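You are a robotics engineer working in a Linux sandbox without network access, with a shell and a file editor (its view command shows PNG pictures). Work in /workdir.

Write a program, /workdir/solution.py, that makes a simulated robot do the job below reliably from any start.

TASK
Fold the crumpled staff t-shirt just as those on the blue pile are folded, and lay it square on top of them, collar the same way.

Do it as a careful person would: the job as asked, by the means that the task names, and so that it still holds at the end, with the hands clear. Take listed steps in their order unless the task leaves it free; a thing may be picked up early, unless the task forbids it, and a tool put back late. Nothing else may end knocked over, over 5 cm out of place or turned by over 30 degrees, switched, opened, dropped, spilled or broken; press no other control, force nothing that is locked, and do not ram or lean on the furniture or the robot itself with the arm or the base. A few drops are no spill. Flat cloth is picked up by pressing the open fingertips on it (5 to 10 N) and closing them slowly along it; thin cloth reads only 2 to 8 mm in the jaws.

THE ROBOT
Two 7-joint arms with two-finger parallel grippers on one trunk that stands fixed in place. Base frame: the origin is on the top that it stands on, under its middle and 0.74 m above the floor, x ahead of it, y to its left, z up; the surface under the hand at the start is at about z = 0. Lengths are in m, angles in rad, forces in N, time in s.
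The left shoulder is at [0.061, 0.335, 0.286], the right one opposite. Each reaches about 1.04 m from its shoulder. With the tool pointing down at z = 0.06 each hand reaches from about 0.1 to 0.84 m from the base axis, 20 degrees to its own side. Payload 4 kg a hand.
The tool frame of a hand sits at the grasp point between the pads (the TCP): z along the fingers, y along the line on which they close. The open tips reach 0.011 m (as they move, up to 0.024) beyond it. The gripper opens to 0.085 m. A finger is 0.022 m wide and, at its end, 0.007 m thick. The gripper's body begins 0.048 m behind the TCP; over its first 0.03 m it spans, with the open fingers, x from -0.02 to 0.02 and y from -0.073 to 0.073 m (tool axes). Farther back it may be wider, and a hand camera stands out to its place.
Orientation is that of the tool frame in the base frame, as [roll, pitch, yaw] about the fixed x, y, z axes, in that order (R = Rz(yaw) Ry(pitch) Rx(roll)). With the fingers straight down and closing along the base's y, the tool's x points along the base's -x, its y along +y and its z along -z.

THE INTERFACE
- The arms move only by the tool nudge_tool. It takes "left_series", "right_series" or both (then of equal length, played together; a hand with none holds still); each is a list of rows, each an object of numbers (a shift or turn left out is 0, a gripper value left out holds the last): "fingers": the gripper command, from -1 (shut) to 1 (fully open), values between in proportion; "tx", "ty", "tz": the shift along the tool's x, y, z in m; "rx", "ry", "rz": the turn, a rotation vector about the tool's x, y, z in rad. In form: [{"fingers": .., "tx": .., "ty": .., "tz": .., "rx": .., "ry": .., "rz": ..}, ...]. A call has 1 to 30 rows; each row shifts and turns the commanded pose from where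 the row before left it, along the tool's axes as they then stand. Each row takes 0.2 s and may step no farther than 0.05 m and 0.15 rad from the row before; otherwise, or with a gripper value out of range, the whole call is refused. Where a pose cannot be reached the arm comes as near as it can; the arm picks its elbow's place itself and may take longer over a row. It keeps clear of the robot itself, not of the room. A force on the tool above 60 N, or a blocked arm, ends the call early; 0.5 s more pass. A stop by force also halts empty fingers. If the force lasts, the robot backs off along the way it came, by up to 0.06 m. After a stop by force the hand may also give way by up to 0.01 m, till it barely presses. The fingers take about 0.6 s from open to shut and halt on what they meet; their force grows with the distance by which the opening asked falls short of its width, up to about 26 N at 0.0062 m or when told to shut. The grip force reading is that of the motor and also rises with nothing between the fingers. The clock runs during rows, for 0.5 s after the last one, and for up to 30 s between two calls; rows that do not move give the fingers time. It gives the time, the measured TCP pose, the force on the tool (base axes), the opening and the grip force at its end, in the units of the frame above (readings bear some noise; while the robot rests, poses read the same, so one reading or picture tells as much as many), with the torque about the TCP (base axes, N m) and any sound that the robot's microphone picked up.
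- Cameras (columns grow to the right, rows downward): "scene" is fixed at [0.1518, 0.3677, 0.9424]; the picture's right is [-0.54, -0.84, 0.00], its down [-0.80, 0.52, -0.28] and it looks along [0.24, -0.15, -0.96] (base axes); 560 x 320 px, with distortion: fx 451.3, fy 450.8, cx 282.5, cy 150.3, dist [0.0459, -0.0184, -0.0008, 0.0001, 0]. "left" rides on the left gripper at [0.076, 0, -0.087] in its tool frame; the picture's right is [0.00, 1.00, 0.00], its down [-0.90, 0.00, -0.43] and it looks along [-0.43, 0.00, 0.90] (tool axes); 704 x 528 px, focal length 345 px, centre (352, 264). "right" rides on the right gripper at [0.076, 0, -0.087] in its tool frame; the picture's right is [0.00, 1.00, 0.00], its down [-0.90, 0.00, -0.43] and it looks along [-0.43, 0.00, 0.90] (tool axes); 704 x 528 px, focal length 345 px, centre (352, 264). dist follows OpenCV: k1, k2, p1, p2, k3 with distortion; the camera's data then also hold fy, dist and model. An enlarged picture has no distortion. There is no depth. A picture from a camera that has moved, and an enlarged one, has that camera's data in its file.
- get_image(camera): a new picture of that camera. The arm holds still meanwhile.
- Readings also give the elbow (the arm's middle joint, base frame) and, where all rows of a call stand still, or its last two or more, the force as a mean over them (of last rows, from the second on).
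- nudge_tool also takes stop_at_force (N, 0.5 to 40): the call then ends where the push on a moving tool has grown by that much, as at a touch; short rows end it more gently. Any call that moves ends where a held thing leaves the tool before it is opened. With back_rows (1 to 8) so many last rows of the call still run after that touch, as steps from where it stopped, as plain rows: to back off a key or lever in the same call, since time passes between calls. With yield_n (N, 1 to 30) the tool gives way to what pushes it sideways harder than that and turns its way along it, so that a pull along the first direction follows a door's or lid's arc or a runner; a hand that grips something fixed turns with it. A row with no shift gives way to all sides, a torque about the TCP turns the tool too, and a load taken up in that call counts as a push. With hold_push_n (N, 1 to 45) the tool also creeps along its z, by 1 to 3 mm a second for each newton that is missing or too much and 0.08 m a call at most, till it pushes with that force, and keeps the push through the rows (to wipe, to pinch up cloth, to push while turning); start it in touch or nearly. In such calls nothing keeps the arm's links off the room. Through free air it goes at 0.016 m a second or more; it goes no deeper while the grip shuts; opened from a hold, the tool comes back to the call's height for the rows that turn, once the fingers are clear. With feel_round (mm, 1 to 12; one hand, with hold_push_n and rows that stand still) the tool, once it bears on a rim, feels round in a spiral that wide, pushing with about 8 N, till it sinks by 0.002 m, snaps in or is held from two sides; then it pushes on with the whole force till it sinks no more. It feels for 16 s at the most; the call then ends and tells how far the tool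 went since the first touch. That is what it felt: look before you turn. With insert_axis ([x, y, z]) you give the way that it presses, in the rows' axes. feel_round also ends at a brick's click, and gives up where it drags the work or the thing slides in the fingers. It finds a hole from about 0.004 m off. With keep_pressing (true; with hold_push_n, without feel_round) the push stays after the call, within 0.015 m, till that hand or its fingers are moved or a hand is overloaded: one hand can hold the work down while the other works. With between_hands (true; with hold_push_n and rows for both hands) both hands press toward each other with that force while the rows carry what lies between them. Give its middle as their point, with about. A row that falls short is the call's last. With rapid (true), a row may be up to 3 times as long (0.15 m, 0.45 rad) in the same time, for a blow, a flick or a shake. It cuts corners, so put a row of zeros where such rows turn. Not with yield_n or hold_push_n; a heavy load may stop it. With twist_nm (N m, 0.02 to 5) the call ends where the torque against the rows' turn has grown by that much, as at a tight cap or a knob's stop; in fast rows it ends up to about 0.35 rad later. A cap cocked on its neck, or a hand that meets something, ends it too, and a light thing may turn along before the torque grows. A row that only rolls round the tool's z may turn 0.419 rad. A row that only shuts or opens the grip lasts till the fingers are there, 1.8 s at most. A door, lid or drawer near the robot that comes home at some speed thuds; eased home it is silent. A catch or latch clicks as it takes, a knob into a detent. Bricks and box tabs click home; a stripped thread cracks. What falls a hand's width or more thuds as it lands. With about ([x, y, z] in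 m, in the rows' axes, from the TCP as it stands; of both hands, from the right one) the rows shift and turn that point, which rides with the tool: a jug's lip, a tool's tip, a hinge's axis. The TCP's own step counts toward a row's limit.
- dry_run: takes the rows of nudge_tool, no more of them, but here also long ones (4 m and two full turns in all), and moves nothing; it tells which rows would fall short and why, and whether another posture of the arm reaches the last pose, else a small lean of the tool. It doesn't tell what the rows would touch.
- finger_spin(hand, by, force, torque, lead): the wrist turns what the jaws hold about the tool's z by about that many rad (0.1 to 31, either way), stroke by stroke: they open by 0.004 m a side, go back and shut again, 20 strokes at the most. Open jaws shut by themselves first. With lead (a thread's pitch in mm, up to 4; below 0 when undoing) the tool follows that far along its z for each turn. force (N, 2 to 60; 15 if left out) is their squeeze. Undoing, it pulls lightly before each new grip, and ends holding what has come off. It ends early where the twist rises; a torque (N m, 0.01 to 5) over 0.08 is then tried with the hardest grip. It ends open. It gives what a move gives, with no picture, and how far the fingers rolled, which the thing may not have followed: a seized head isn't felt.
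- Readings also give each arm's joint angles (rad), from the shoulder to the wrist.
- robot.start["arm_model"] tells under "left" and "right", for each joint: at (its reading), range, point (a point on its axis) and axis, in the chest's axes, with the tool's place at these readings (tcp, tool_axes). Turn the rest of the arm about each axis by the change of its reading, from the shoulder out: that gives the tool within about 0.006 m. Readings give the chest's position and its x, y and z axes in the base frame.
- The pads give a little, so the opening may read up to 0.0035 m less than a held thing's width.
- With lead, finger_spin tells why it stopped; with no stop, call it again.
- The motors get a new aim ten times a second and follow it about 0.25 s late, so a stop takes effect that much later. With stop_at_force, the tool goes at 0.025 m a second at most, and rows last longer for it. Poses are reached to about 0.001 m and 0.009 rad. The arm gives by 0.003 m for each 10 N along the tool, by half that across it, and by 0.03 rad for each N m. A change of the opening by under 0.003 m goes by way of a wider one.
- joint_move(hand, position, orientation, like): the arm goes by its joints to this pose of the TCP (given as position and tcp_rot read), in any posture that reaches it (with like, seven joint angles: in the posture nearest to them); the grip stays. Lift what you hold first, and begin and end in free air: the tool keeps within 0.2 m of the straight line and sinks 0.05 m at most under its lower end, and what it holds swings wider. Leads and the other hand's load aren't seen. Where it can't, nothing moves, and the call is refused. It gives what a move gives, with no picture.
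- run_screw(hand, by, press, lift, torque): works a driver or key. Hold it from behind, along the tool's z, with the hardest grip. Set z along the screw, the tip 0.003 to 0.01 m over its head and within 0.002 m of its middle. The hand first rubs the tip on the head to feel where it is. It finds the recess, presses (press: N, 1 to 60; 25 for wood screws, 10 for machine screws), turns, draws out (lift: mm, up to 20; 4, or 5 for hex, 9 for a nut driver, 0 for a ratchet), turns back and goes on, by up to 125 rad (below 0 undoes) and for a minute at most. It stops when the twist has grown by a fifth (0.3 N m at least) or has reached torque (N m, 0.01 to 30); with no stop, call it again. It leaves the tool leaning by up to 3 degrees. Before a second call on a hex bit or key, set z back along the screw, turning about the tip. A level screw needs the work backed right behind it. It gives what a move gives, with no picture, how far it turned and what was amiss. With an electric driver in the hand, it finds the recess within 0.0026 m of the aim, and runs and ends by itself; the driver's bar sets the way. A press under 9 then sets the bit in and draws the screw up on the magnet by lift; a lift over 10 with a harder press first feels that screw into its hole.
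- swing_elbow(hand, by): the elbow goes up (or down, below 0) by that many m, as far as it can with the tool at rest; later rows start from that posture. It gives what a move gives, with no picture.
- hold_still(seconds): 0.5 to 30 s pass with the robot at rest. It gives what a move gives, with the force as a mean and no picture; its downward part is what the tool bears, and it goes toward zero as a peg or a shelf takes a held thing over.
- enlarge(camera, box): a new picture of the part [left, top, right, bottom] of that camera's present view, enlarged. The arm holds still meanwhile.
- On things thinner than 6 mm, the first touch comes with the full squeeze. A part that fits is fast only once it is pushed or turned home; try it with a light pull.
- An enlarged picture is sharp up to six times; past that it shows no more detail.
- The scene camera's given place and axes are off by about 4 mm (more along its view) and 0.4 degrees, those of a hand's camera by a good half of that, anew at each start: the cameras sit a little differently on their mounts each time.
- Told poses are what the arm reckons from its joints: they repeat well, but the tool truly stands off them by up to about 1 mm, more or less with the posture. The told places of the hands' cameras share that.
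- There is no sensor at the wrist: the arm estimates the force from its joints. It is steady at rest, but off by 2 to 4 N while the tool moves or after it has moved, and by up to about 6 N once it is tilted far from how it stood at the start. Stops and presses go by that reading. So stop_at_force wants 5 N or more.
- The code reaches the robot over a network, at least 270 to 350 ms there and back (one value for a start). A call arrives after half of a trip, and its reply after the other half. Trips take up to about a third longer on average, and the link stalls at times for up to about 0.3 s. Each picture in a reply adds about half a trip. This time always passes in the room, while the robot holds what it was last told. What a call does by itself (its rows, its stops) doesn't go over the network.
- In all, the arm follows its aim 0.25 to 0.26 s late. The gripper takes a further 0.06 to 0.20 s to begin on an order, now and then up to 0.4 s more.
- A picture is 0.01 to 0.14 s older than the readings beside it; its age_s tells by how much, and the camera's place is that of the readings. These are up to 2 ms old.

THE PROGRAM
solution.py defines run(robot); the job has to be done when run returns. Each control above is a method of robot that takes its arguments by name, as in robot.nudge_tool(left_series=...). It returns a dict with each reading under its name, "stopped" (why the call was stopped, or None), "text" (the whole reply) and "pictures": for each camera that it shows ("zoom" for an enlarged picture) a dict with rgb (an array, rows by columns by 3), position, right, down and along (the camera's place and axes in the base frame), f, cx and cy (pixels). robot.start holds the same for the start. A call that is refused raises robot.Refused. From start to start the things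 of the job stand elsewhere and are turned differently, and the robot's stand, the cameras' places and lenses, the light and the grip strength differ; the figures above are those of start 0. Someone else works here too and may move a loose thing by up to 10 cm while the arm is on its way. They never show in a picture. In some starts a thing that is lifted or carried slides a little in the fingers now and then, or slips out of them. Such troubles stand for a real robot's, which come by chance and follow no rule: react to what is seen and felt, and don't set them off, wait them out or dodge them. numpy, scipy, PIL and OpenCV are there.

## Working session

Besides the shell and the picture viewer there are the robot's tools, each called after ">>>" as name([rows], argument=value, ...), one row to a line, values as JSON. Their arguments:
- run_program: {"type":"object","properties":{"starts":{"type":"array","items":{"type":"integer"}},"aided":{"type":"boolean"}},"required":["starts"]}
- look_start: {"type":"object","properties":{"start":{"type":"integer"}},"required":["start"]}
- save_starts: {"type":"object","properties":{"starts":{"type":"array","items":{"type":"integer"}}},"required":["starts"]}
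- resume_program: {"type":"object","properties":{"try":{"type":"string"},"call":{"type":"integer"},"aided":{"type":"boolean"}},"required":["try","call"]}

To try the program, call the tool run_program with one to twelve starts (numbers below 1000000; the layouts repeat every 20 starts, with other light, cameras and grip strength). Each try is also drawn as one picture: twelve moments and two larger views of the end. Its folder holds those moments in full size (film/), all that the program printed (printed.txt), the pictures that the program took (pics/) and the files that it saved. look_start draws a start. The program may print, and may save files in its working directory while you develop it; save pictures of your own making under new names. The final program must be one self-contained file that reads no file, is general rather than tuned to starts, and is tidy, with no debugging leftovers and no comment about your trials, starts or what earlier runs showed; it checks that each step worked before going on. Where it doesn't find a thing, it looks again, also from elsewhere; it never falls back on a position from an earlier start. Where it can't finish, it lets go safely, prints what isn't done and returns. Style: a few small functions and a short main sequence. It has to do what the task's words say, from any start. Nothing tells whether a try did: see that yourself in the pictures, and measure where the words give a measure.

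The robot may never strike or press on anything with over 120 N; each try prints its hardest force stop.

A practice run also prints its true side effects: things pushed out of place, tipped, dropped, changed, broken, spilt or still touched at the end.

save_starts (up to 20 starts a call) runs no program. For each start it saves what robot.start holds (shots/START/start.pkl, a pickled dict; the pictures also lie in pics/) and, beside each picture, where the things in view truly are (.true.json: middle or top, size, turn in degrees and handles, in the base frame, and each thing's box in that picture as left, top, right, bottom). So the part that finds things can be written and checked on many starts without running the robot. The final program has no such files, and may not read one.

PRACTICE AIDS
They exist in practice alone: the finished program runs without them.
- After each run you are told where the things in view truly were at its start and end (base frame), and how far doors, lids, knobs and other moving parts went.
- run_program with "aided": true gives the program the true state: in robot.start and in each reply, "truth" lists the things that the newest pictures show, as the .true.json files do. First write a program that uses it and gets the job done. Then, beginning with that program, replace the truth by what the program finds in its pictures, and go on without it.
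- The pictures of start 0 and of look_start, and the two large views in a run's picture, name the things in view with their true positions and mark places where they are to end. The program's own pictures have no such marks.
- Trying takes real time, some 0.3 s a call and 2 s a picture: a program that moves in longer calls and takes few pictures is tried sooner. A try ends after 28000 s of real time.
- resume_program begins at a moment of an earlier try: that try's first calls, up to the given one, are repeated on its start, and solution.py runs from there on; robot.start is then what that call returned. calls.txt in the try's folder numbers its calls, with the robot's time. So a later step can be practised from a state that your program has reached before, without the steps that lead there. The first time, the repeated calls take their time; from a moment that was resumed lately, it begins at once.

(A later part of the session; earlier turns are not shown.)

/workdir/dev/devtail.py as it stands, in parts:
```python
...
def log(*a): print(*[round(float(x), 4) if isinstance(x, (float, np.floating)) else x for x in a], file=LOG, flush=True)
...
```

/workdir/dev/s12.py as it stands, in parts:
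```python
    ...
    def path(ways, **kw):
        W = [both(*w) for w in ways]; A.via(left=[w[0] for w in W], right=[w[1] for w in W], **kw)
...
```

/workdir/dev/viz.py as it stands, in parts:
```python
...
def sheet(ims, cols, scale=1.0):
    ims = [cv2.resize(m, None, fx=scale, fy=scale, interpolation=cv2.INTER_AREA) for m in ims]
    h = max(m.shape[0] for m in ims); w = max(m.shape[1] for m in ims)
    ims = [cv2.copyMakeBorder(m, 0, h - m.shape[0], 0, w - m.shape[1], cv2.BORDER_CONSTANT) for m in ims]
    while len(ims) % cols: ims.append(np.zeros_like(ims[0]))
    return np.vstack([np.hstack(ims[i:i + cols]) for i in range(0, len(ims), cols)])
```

View /workdir/dev/o1.png

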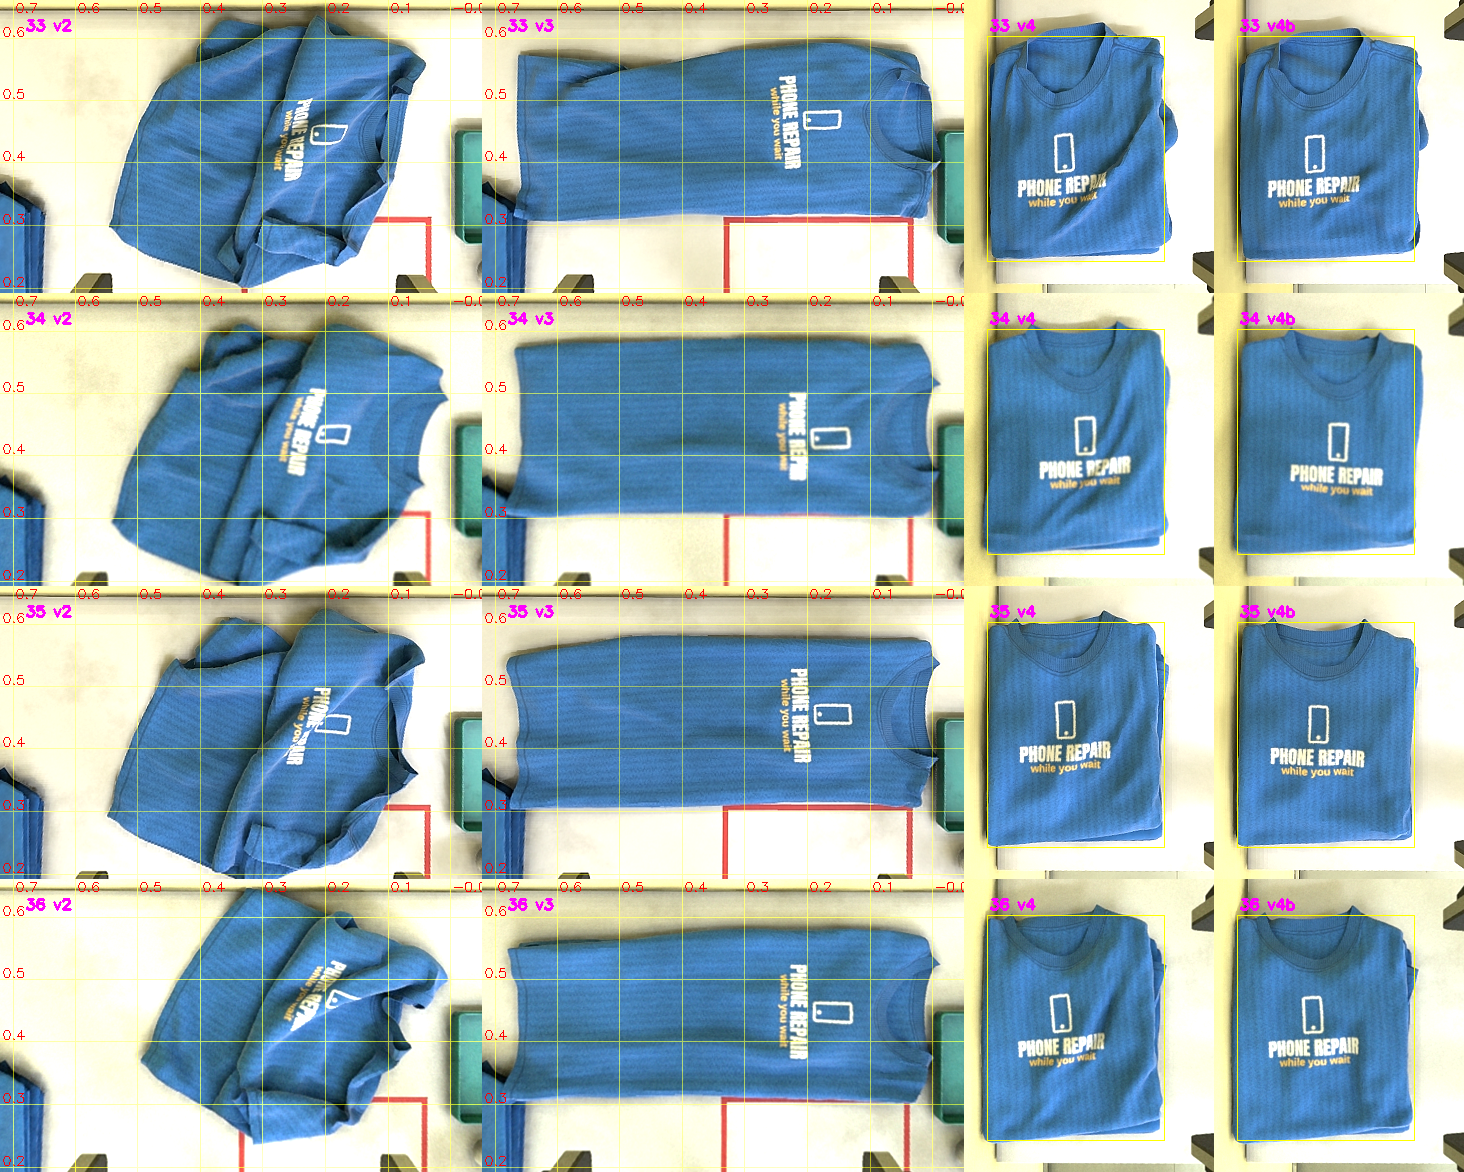

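View /workdir/dev/o2.png

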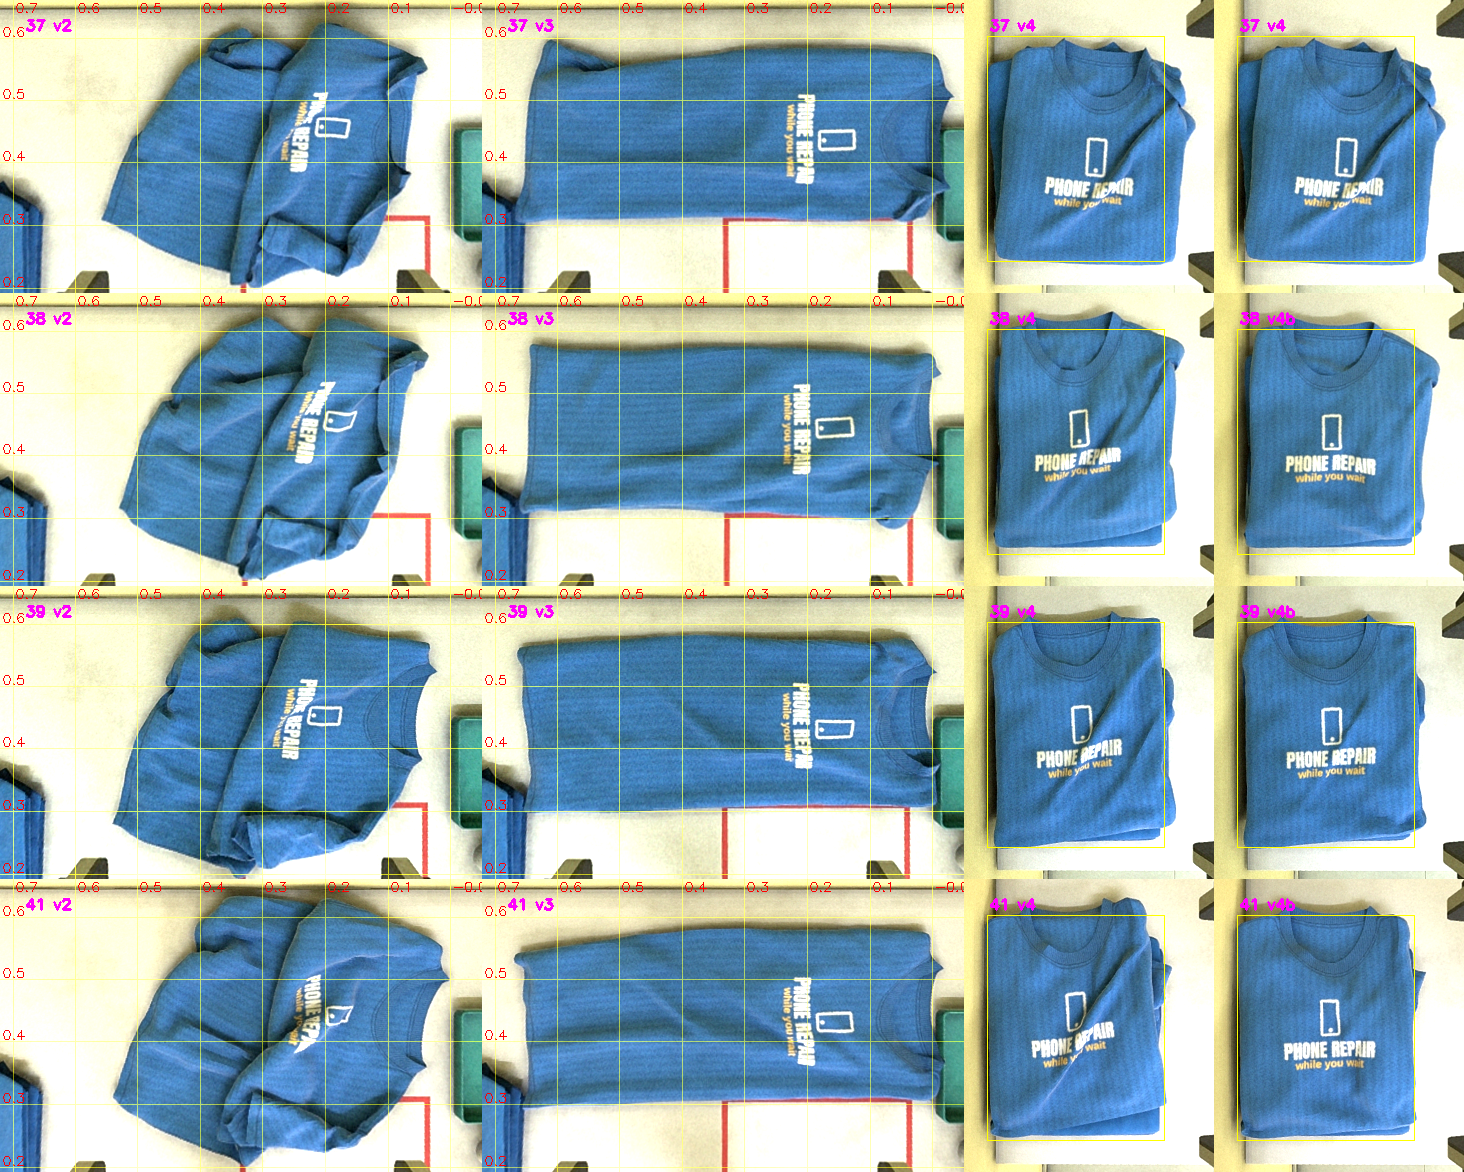

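View /workdir/dev/o.png

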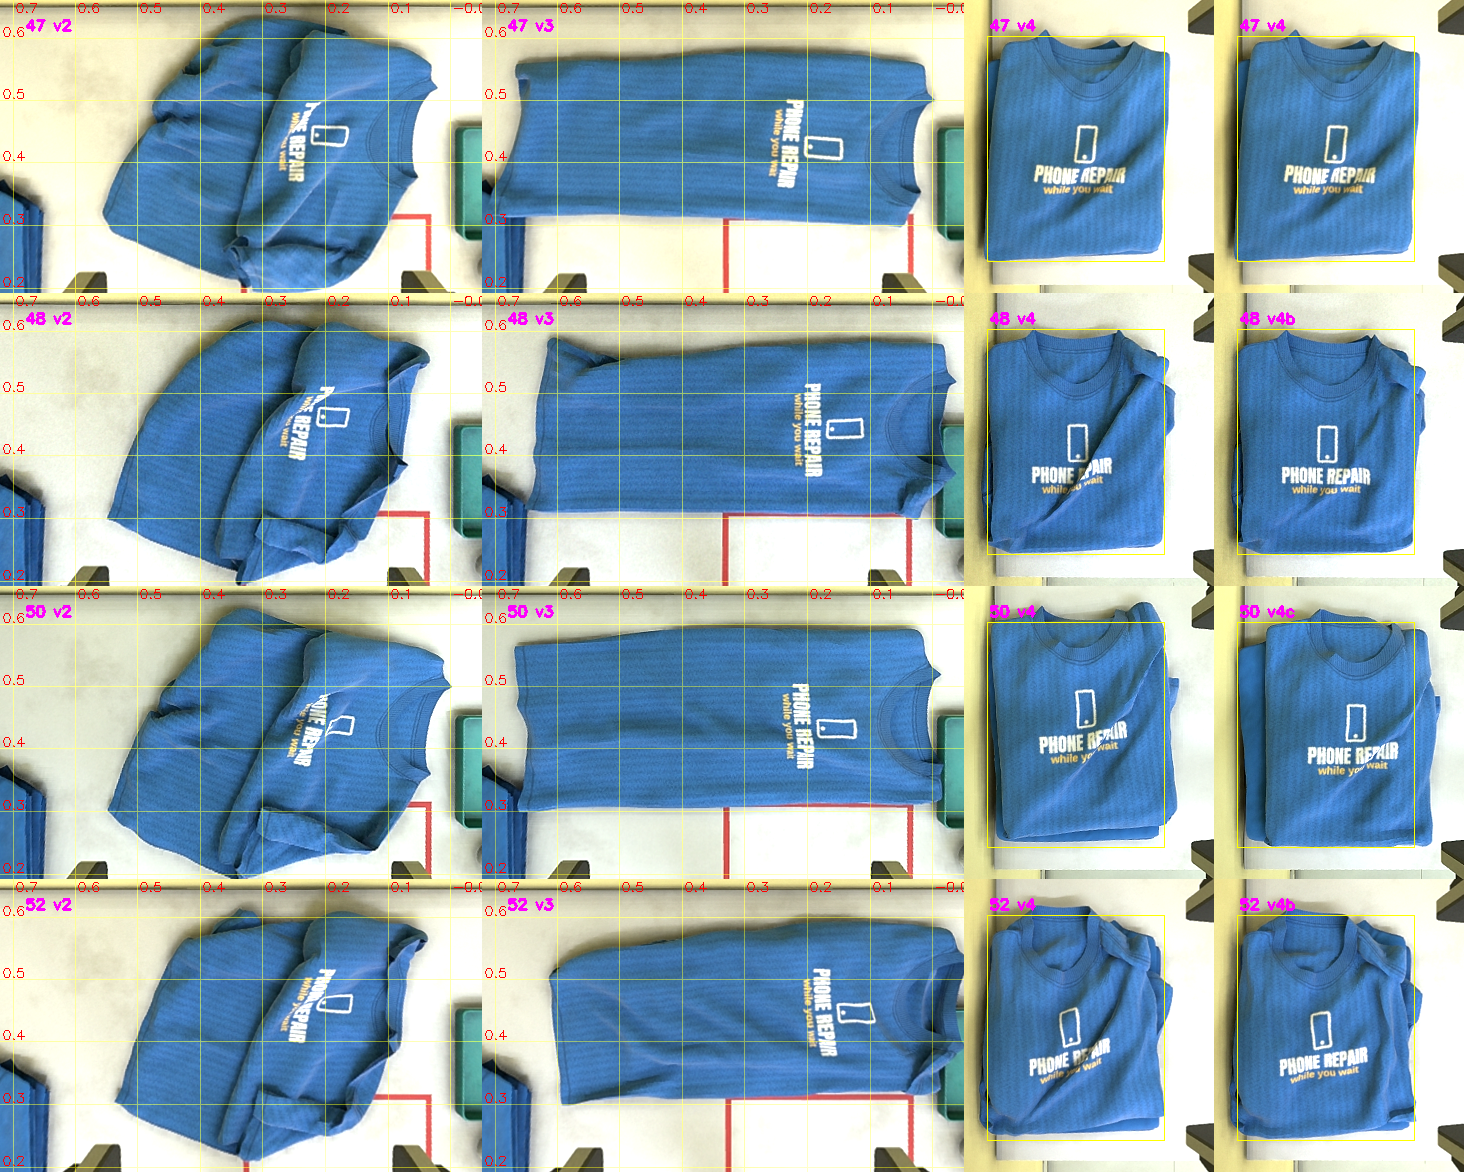

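```bash
cd /workdir/dev; for d in ../runs/014_start* ../runs/013_start*; do echo $d $(head -1 $d/log.txt | cut -c1-150); done; for s in 33 34 37 38 39 41 47 48 50 52; do echo $s $(ls ../runs/018_start$s/film | tr '\n' ' '); grep 'turn_over' ../runs/018_start$s/log.txt | awk '{printf "%s ", $5}'; echo; done; cat t2.py; cat sh.py
```

```text
../runs/014_start1 {}
../runs/014_start10 {'ur': 0.05, 'dr2': 0.018, 'slack': 0.04}
../runs/014_start11 {'slack': 0.04}
../runs/014_start12 {'ur': 0.05, 'dr2': 0.018, 'slack': 0.04}
../runs/014_start2 {'ur': 0.05, 'dr2': 0.018}
../runs/014_start3 {}
../runs/014_start4 {'ur': 0.05, 'dr2': 0.018}
../runs/014_start5 {}
../runs/014_start6 {'ur': 0.05, 'dr2': 0.018}
../runs/014_start7 {}
../runs/014_start8 {'ur': 0.05, 'dr2': 0.018}
../runs/014_start9 {'slack': 0.04}
../runs/013_start1 {'bow': 0.02}
../runs/013_start10 {'bow': 0.015, 'spin': 25, 'fix': 'f', 'ur': 0.04, 'ul': 0.18}
../runs/013_start11 {'bow': 0.04, 'e': 0.032, 'gap': 0.015}
../runs/013_start12 {'a': 12, 'bow': 0.045, 'zd': 0.078}
../runs/013_start2 {'bow': 0.035, 'ul': 0.18}
../runs/013_start3 {'bow': 0.02, 'zd': 0.073, 'ur': 0.015}
../runs/013_start4 {'bow': 0.02, 'zd': 0.105, 'ur': 0.04}
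../runs/013_start5 {'bow': 0, 'fix': 'fn', 'ul': 0.18, 'ur': 0.015}
../runs/013_start6 {'a': 25, 'bow': 0.035, 'short': 0.015}
../runs/013_start7 {'a': 55, 'bow': 0.01, 'short': 0.015, 'ul': 0.175}
../runs/013_start8 {'a': 25, 'bow': 0.02, 'spin': 15, 'zd': 0.073}
../runs/013_start9 {'bow': 0.03, 'gap': 0.025, 'short': 0.025, 'ul': 0.15}
33 00_0s.png 01_16s.png 02_37s.png 03_51s.png 04_65s.png 05_82s.png 06_110s.png 07_125s.png 08_141s.png 09_160s.png 10_194s.png 11_217s.png
50.8 54.6 56.8 59.0 65.5 68.7 72.5 77.0 81.9 85.8 
34 00_0s.png 01_16s.png 02_36s.png 03_50s.png 04_69s.png 05_83s.png 06_110s.png 07_126s.png 08_142s.png 09_161s.png 10_192s.png 11_214s.png
53.9 57.8 59.9 62.1 68.5 72.2 75.0 79.5 83.2 87.1 
37 00_0s.png 01_16s.png 02_30s.png 03_45s.png 04_58s.png 05_69s.png 06_99s.png 07_112s.png 08_130s.png 09_149s.png 10_170s.png 11_179s.png
54.4 57.6 60.5 63.4 65.4 68.8 71.7 76.1 80.1 83.4 
38 00_0s.png 01_17s.png 02_30s.png 03_49s.png 04_67s.png 05_81s.png 06_101s.png 07_114s.png 08_131s.png 09_158s.png 10_183s.png 11_201s.png
53.2 57.0 59.2 60.7 66.5 69.8 72.8 77.3 81.3 84.5 
39 00_0s.png 01_16s.png 02_29s.png 03_50s.png 04_64s.png 05_79s.png 06_99s.png 07_112s.png 08_128s.png 09_156s.png 10_174s.png 11_194s.png
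49.4 53.1 55.4 57.8 64.4 67.7 70.5 74.9 78.8 82.0 
41 00_0s.png 01_16s.png 02_36s.png 03_51s.png 04_71s.png 05_85s.png 06_111s.png 07_126s.png 08_144s.png 09_163s.png 10_195s.png 11_212s.png
55.5 59.3 61.6 63.9 70.6 73.6 76.5 81.0 85.1 89.5 
47 00_0s.png 01_16s.png 02_28s.png 03_48s.png 04_65s.png 05_80s.png 06_101s.png 07_115s.png 08_130s.png 09_158s.png 10_177s.png 11_190s.png
51.3 54.5 56.6 58.8 65.4 68.6 71.7 76.1 80.3 84.3 
48 00_0s.png 01_16s.png 02_34s.png 03_47s.png 04_60s.png 05_74s.png 06_101s.png 07_115s.png 08_133s.png 09_153s.png 10_187s.png 11_199s.png
50.2 53.4 55.4 57.8 60.1 63.4 66.2 70.7 74.5 77.7 
50 00_0s.png 01_21s.png 02_35s.png 03_57s.png 04_68s.png 05_99s.png 06_112s.png 07_138s.png 08_160s.png 09_194s.png 10_221s.png 11_258s.png
52.9 56.7 58.9 62.1 64.4 67.7 70.5 75.1 79.1 83.0 
52 00_0s.png 01_16s.png 02_36s.png 03_48s.png 04_66s.png 05_87s.png 06_105s.png 07_127s.png 08_141s.png 09_159s.png 10_188s.png 11_201s.png
52.5 56.4 58.4 59.8 65.6 69.0 71.8 76.2 80.4 83.5 
from viz import *
import re,sys,glob
run=sys.argv[1]; ims=[]
for d in sorted(glob.glob(f'/workdir/runs/{run}_start*'),key=lambda d:int(re.findall(r'start(\d+)',d)[0])):
    s=re.findall(r'start(\d+)',d)[0]; L=open(f'{d}/log.txt').read(); r=0.0009
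    if not glob.glob(f'{d}/p_v2_left.pkl'): continue
    g=lambda im:np.clip(im*(170/np.median(im[...,0][im[...,0]>im[...,2]*1.5])),0,255).astype(np.uint8)
    l=[l for l in L.split('\n') if l.startswith('  [pinch/turn_over')][1]; v=[np.array(eval(a))[:2] for a in re.findall(r'\| \w (\[.*?\])',l)]
    im=g(ortho(load(f'{d}/p_v1_left.pkl'),z=0.012,xr=(0.46,0.64),yr=(-0.02,0.42),res=r,grid=False))
    for c in v: cv2.circle(im,(int((.42-c[1])/r),int((.64-c[0])/r)),4,(0,255,255),-1)
    cv2.putText(im,s+L.split('\n')[0].replace("'",'')[:40],(5,20),0,.55,(255,0,255),2)
    im2=g(ortho(load(f'{d}/p_v2_left.pkl'),z=0.012,xr=(0.18,0.62),yr=(-0.02,0.2),res=r,grid=False))
    m=re.search(r's3 \[(.*?)\] \[(.*?)\]',L)
    if m:
        for c in m.groups(): c=list(map(float,c.split())); cv2.circle(im2,(int((.2-c[1])/r),int((.62-c[0])/r)),3,(0,255,255),-1)
    im2=np.rot90(im2)[:,::-1]
    w=min(im.shape[1],im2.shape[1]); ims.append(np.vstack([im[:,:w],im2[:,:w]]))
cv2.imwrite('o1.png',sheet(ims,4,1))
"""sh.py RUN TAG[,TAG] [starts] : ortho views of saved pictures"""
from viz import *
import glob, os, re
run, tags = sys.argv[1], sys.argv[2].split(',')
dirs = sorted(glob.glob(f'/workdir/runs/{run}_*'), key=lambda d: int(re.findall(r'start(\d+)', d)[0]))
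if len(sys.argv) > 3 and sys.argv[3] != 'all': dirs = [d for d in dirs if re.findall(r'start(\d+)', d)[0] in sys.argv[3].split(',')]
res = float(os.environ.get('RES', 0.002)); cols = int(os.environ.get('COLS', 4)); ims = []
for d in dirs:
    for t in tags:
        f = glob.glob(f'{d}/p_{t}_*.pkl')
        if not f: continue
        p = load(f[0])
        im = p['rgb'][..., ::-1].copy() if os.environ.get('RAW') else ortho(p, z=float(os.environ.get('Z', 0.005)), xr=eval(os.environ.get('XR', '(0.08,0.68)')), yr=eval(os.environ.get('YR', '(-0.1,0.8)')), res=res)
        cv2.putText(im, d.split('start')[-1] + ' ' + t, (30, 32), 0, .6, (255, 0, 255), 2); ims.append(im)
cv2.imwrite('o.png', sheet(ims, cols, float(os.environ.get('SC', 1))))
```

```bash
cd /workdir/dev; python3 t2.py 018
```

```text
(no output)
```

View /workdir/dev/o1.png

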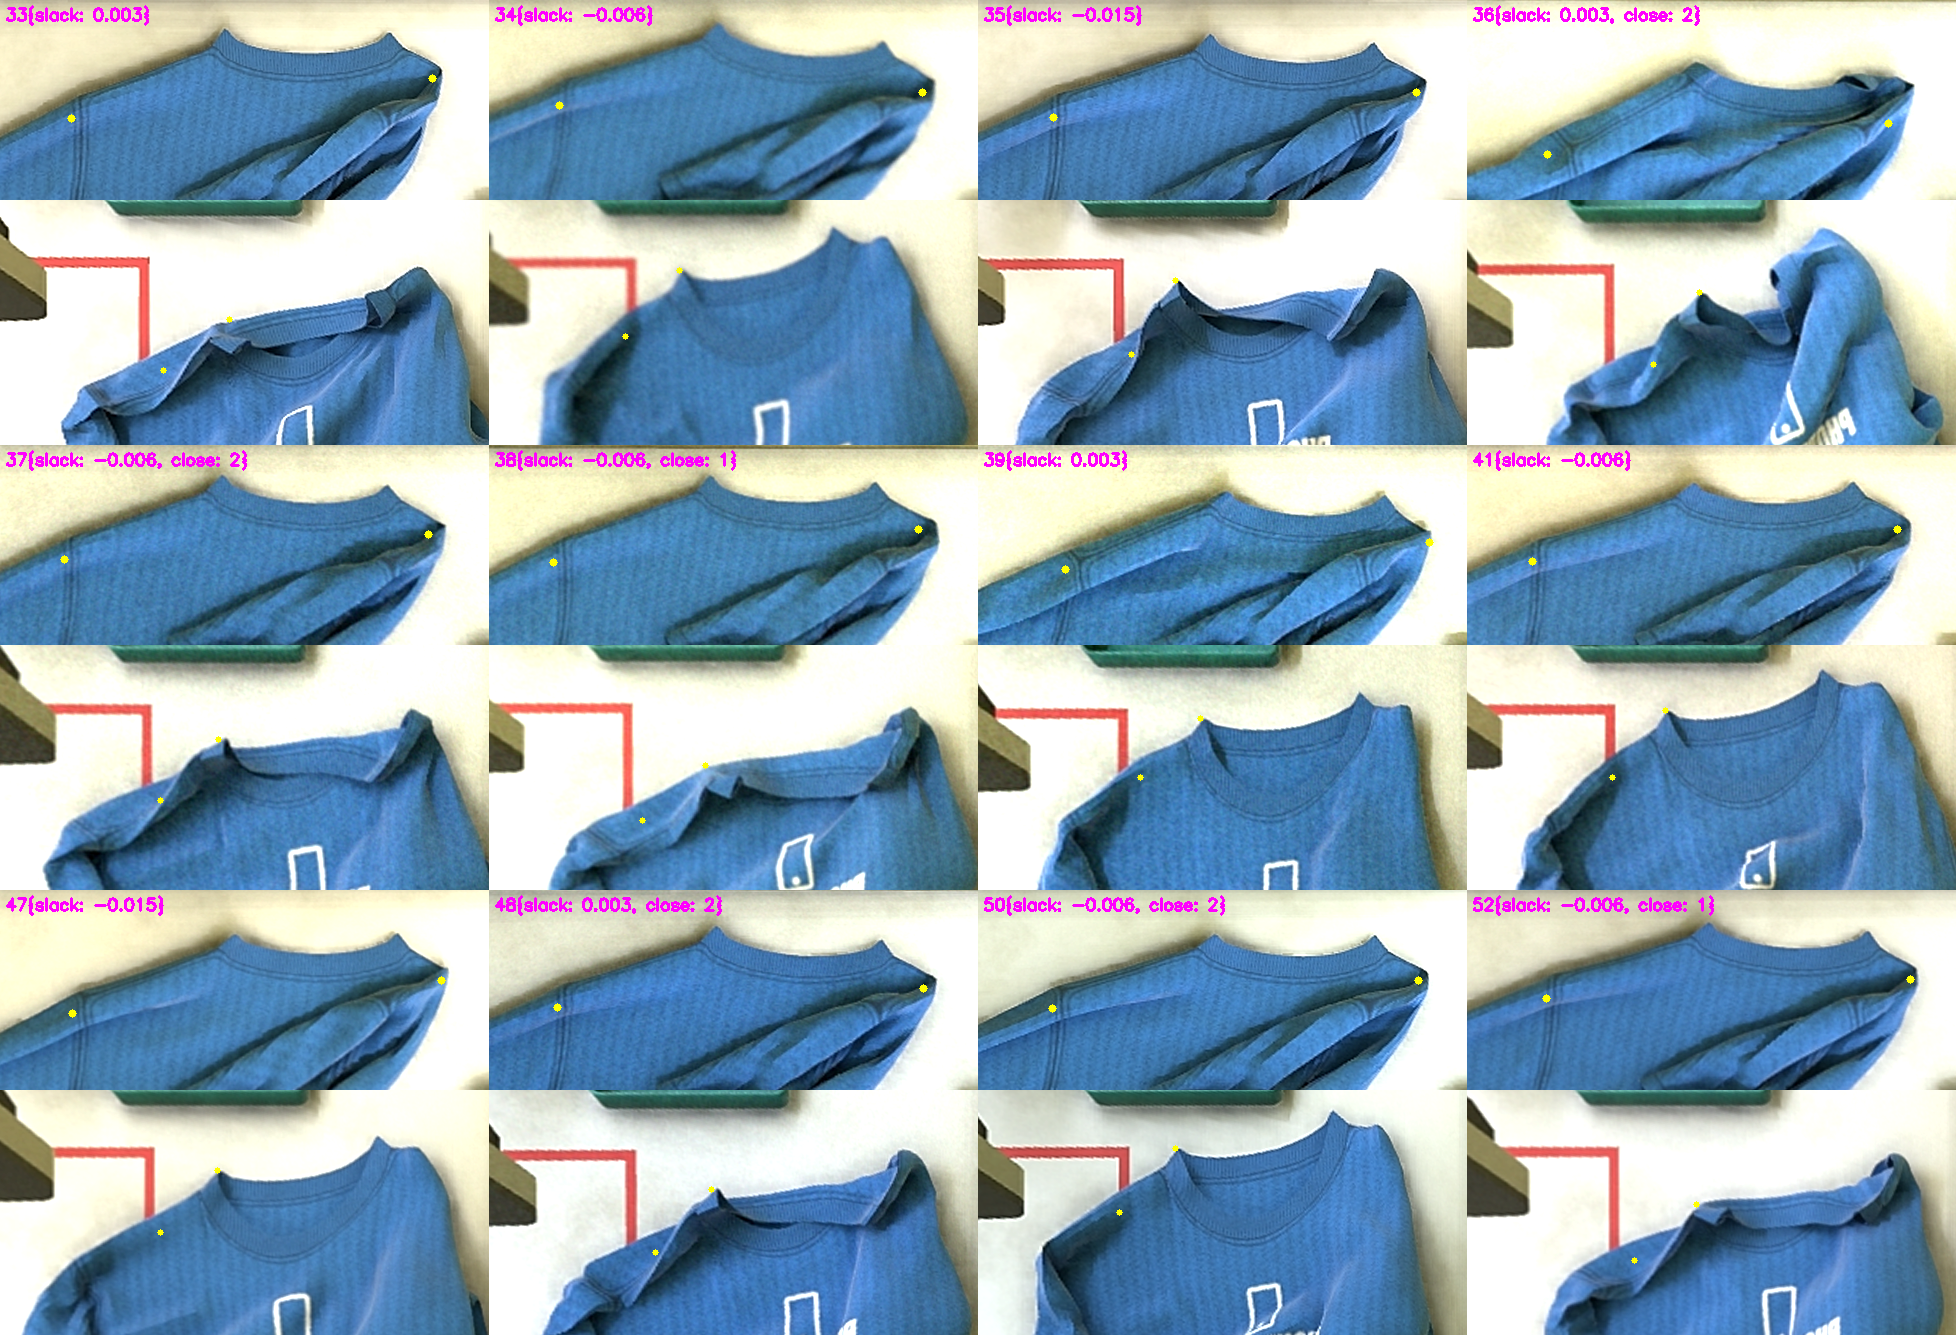

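```bash
cd /workdir/dev; python3 - <<'EOF'
import re,glob,numpy as np
lab={'016':{22:'F',25:'F',26:'F',31:'F',23:'h',24:'h',29:'h',32:'h',21:'R',27:'R',28:'R',30:'R'},'018':{33:'R',34:'F',35:'h',36:'h',37:'R',38:'R',39:'F',41:'F',47:'F',48:'R',50:'F',52:'R'}}
out=[]
for run in lab:
  for s,c in lab[run].items():
    L=open(f'../runs/{run}_start{s}/log.txt').read().split('\n')
    ls=[l for l in L if 'turn_over' in l and 'look' not in l]
    P=[l for l in ls if 'pinch' in l]; C=[l for l in ls if 'pinch' not in l]
    def get(l): return [(np.array(eval(a)),np.array(eval(b)),float(o)) for a,b,o in re.findall(r'\| \w (\[.*?\]) F (\[.*?\]) o (\S+)',l)]
    p=get(P[-1]); p0=get(P[1]); 
    top=get(C[0 if run=='016' else 1]); end=get(C[-2])
    d=top[0][0]-top[1][0]; d/=np.linalg.norm(d)
    out.append(f"{c} {run}-{s} {L[0][:38]:38s} pinch o {p[0][2]:.4f} {p[-1][2]:.4f} z {p[0][0][2]:.4f} {p[-1][0][2]:.4f} | top o {top[0][2]:.4f} {top[1][2]:.4f} T {(top[1][1]-top[0][1])@d/2:.1f} D {np.linalg.norm(top[0][0]-top[1][0]):.3f} | end o {end[0][2]:.4f} {end[1][2]:.4f} L {p[0][0][:2]}")
print('\n'.join(sorted(out)))
EOF
python3 - <<'EOF'
import cv2,sys
sys.path.insert(0,'/workdir/dev')
from viz import sheet
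fs=['018_start37/film/05_69s','018_start41/film/04_71s','018_start38/film/05_81s','018_start39/film/05_79s','018_start47/film/05_80s','018_start48/film/05_74s','018_start33/film/05_82s','018_start34/film/05_83s','018_start41/film/05_85s']
ims=[cv2.imread(f'/workdir/runs/{f}.png') for f in fs]; print(ims[0].shape)
for f,im in zip(fs,ims): cv2.putText(im,f[4:11],(10,60),0,1,(255,0,255),2)
cv2.imwrite('/workdir/dev/o.png',sheet(ims,3,1))
EOF
```

```text
F 016-22 {'bow': 0.055}                         pinch o 0.0065 0.0052 z 0.0266 0.0277 | top o 0.0040 0.0043 T 0.3 D 0.317 | end o 0.0040 0.0043 L [0.5336 0.356 ]
F 016-25 {'slack': 0.005}                       pinch o 0.0047 0.0047 z 0.0272 0.0265 | top o 0.0045 0.0027 T -0.6 D 0.325 | end o 0.0045 0.0025 L [0.5419 0.3444]
F 016-26 {'slack': 0.005, 'bow': 0.055, 'zd': 0 pinch o 0.0052 0.0047 z 0.0269 0.0281 | top o 0.0047 0.0044 T 2.2 D 0.320 | end o 0.0044 0.0044 L [0.5322 0.359 ]
F 016-31 {'unroll': 1}                          pinch o 0.0066 0.0028 z 0.0272 0.0268 | top o 0.0035 0.0028 T 1.5 D 0.313 | end o 0.0035 0.0028 L [0.5287 0.344 ]
F 018-34 {'slack': -0.006}                      pinch o 0.0060 0.0056 z 0.0269 0.0280 | top o 0.0032 0.0032 T 4.9 D 0.331 | end o 0.0032 0.0032 L [0.5472 0.3559]
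F 018-39 {'slack': 0.003}                       pinch o 0.0064 0.0068 z 0.0263 0.0284 | top o 0.0036 0.0064 T 3.3 D 0.321 | end o 0.0036 0.0060 L [0.53   0.3406]
F 018-41 {'slack': -0.006}                      pinch o 0.0052 0.0056 z 0.0264 0.0270 | top o 0.0048 0.0040 T 1.7 D 0.336 | end o 0.0048 0.0040 L [0.5357 0.3596]
F 018-47 {'slack': -0.015}                      pinch o 0.0036 0.0027 z 0.0264 0.0267 | top o 0.0036 0.0027 T 5.6 D 0.344 | end o 0.0032 0.0027 L [0.5299 0.3523]
F 018-50 {'slack': -0.006, 'close': 2}          pinch o 0.0040 0.0044 z 0.0272 0.0273 | top o 0.0040 0.0040 T 5.1 D 0.335 | end o 0.0036 0.0040 L [0.5346 0.3524]
R 016-21 {}                                     pinch o 0.0042 0.0049 z 0.0265 0.0271 | top o 0.0034 0.0046 T 1.7 D 0.309 | end o 0.0034 0.0046 L [0.544  0.3635]
R 016-27 {'slack': 0.04, 'ur': 0.04}            pinch o 0.0058 0.0061 z 0.0255 0.0287 | top o 0.0032 0.0040 T 1.2 D 0.280 | end o 0.0032 0.0040 L [0.5357 0.3544]
R 016-28 {'slack': 0.04, 'bow': 0.03}           pinch o 0.0048 0.0040 z 0.0263 0.0282 | top o 0.0044 0.0036 T -0.1 D 0.287 | end o 0.0044 0.0036 L [0.5387 0.3614]
R 016-30 {'slack': 0.04, 'a': 34, 'bow': 0.055} pinch o 0.0052 0.0064 z 0.0251 0.0271 | top o 0.0020 0.0056 T 4.0 D 0.286 | end o 0.0020 0.0056 L [0.5334 0.3554]
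R 018-33 {'slack': 0.003}                       pinch o 0.0038 0.0035 z 0.0264 0.0274 | top o 0.0035 0.0032 T 1.2 D 0.325 | end o 0.0035 0.0032 L [0.5344 0.3548]
R 018-37 {'slack': -0.006, 'close': 2}          pinch o 0.0041 0.0043 z 0.0262 0.0283 | top o 0.0041 0.0041 T 1.5 D 0.334 | end o 0.0036 0.0041 L [0.5397 0.3615]
R 018-38 {'slack': -0.006, 'close': 1}          pinch o 0.0056 0.0040 z 0.0262 0.0273 | top o 0.0053 0.0036 T 2.2 D 0.334 | end o 0.0053 0.0036 L [0.5364 0.3602]
R 018-48 {'slack': 0.003, 'close': 2}           pinch o 0.0043 0.0043 z 0.0266 0.0269 | top o 0.0041 0.0043 T 0.3 D 0.326 | end o 0.0041 0.0041 L [0.5356 0.3576]
R 018-52 {'slack': -0.006, 'close': 1}          pinch o 0.0055 0.0036 z 0.0269 0.0275 | top o 0.0051 0.0032 T 2.4 D 0.332 | end o 0.0055 0.0032 L [0.5438 0.3475]
h 016-23 {'zd': 0.07}                           pinch o 0.0036 0.0072 z 0.0265 0.0282 | top o 0.0036 0.0043 T 2.0 D 0.315 | end o 0.0036 0.0043 L [0.5383 0.3711]
h 016-24 {'bow': 0.055, 'zd': 0.07}             pinch o 0.0041 0.0065 z 0.0271 0.0272 | top o 0.0035 0.0032 T 2.4 D 0.313 | end o 0.0035 0.0032 L [0.5358 0.3522]
h 016-29 {'slack': 0.04, 'bow': 0.05, 'a': 50}  pinch o 0.0056 0.0060 z 0.0273 0.0275 | top o 0.0052 0.0036 T 2.7 D 0.289 | end o 0.0052 0.0036 L [0.5326 0.3512]
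h 016-32 {'bias': 0.022, 'bow': 0.048}          pinch o 0.0064 0.0075 z 0.0274 0.0282 | top o 0.0040 0.0060 T 1.5 D 0.309 | end o 0.0040 0.0040 L [0.5301 0.346 ]
h 018-35 {'slack': -0.015}                      pinch o 0.0061 0.0045 z 0.0267 0.0269 | top o 0.0035 0.0040 T 3.2 D 0.341 | end o 0.0035 0.0040 L [0.5366 0.3522]
h 018-36 {'slack': 0.003, 'close': 2}           pinch o 0.0048 0.0067 z 0.0284 0.0280 | top o 0.0041 0.0059 T 0.3 D 0.306 | end o 0.0041 0.0063 L [0.503  0.3474]
(400, 640, 3)
```

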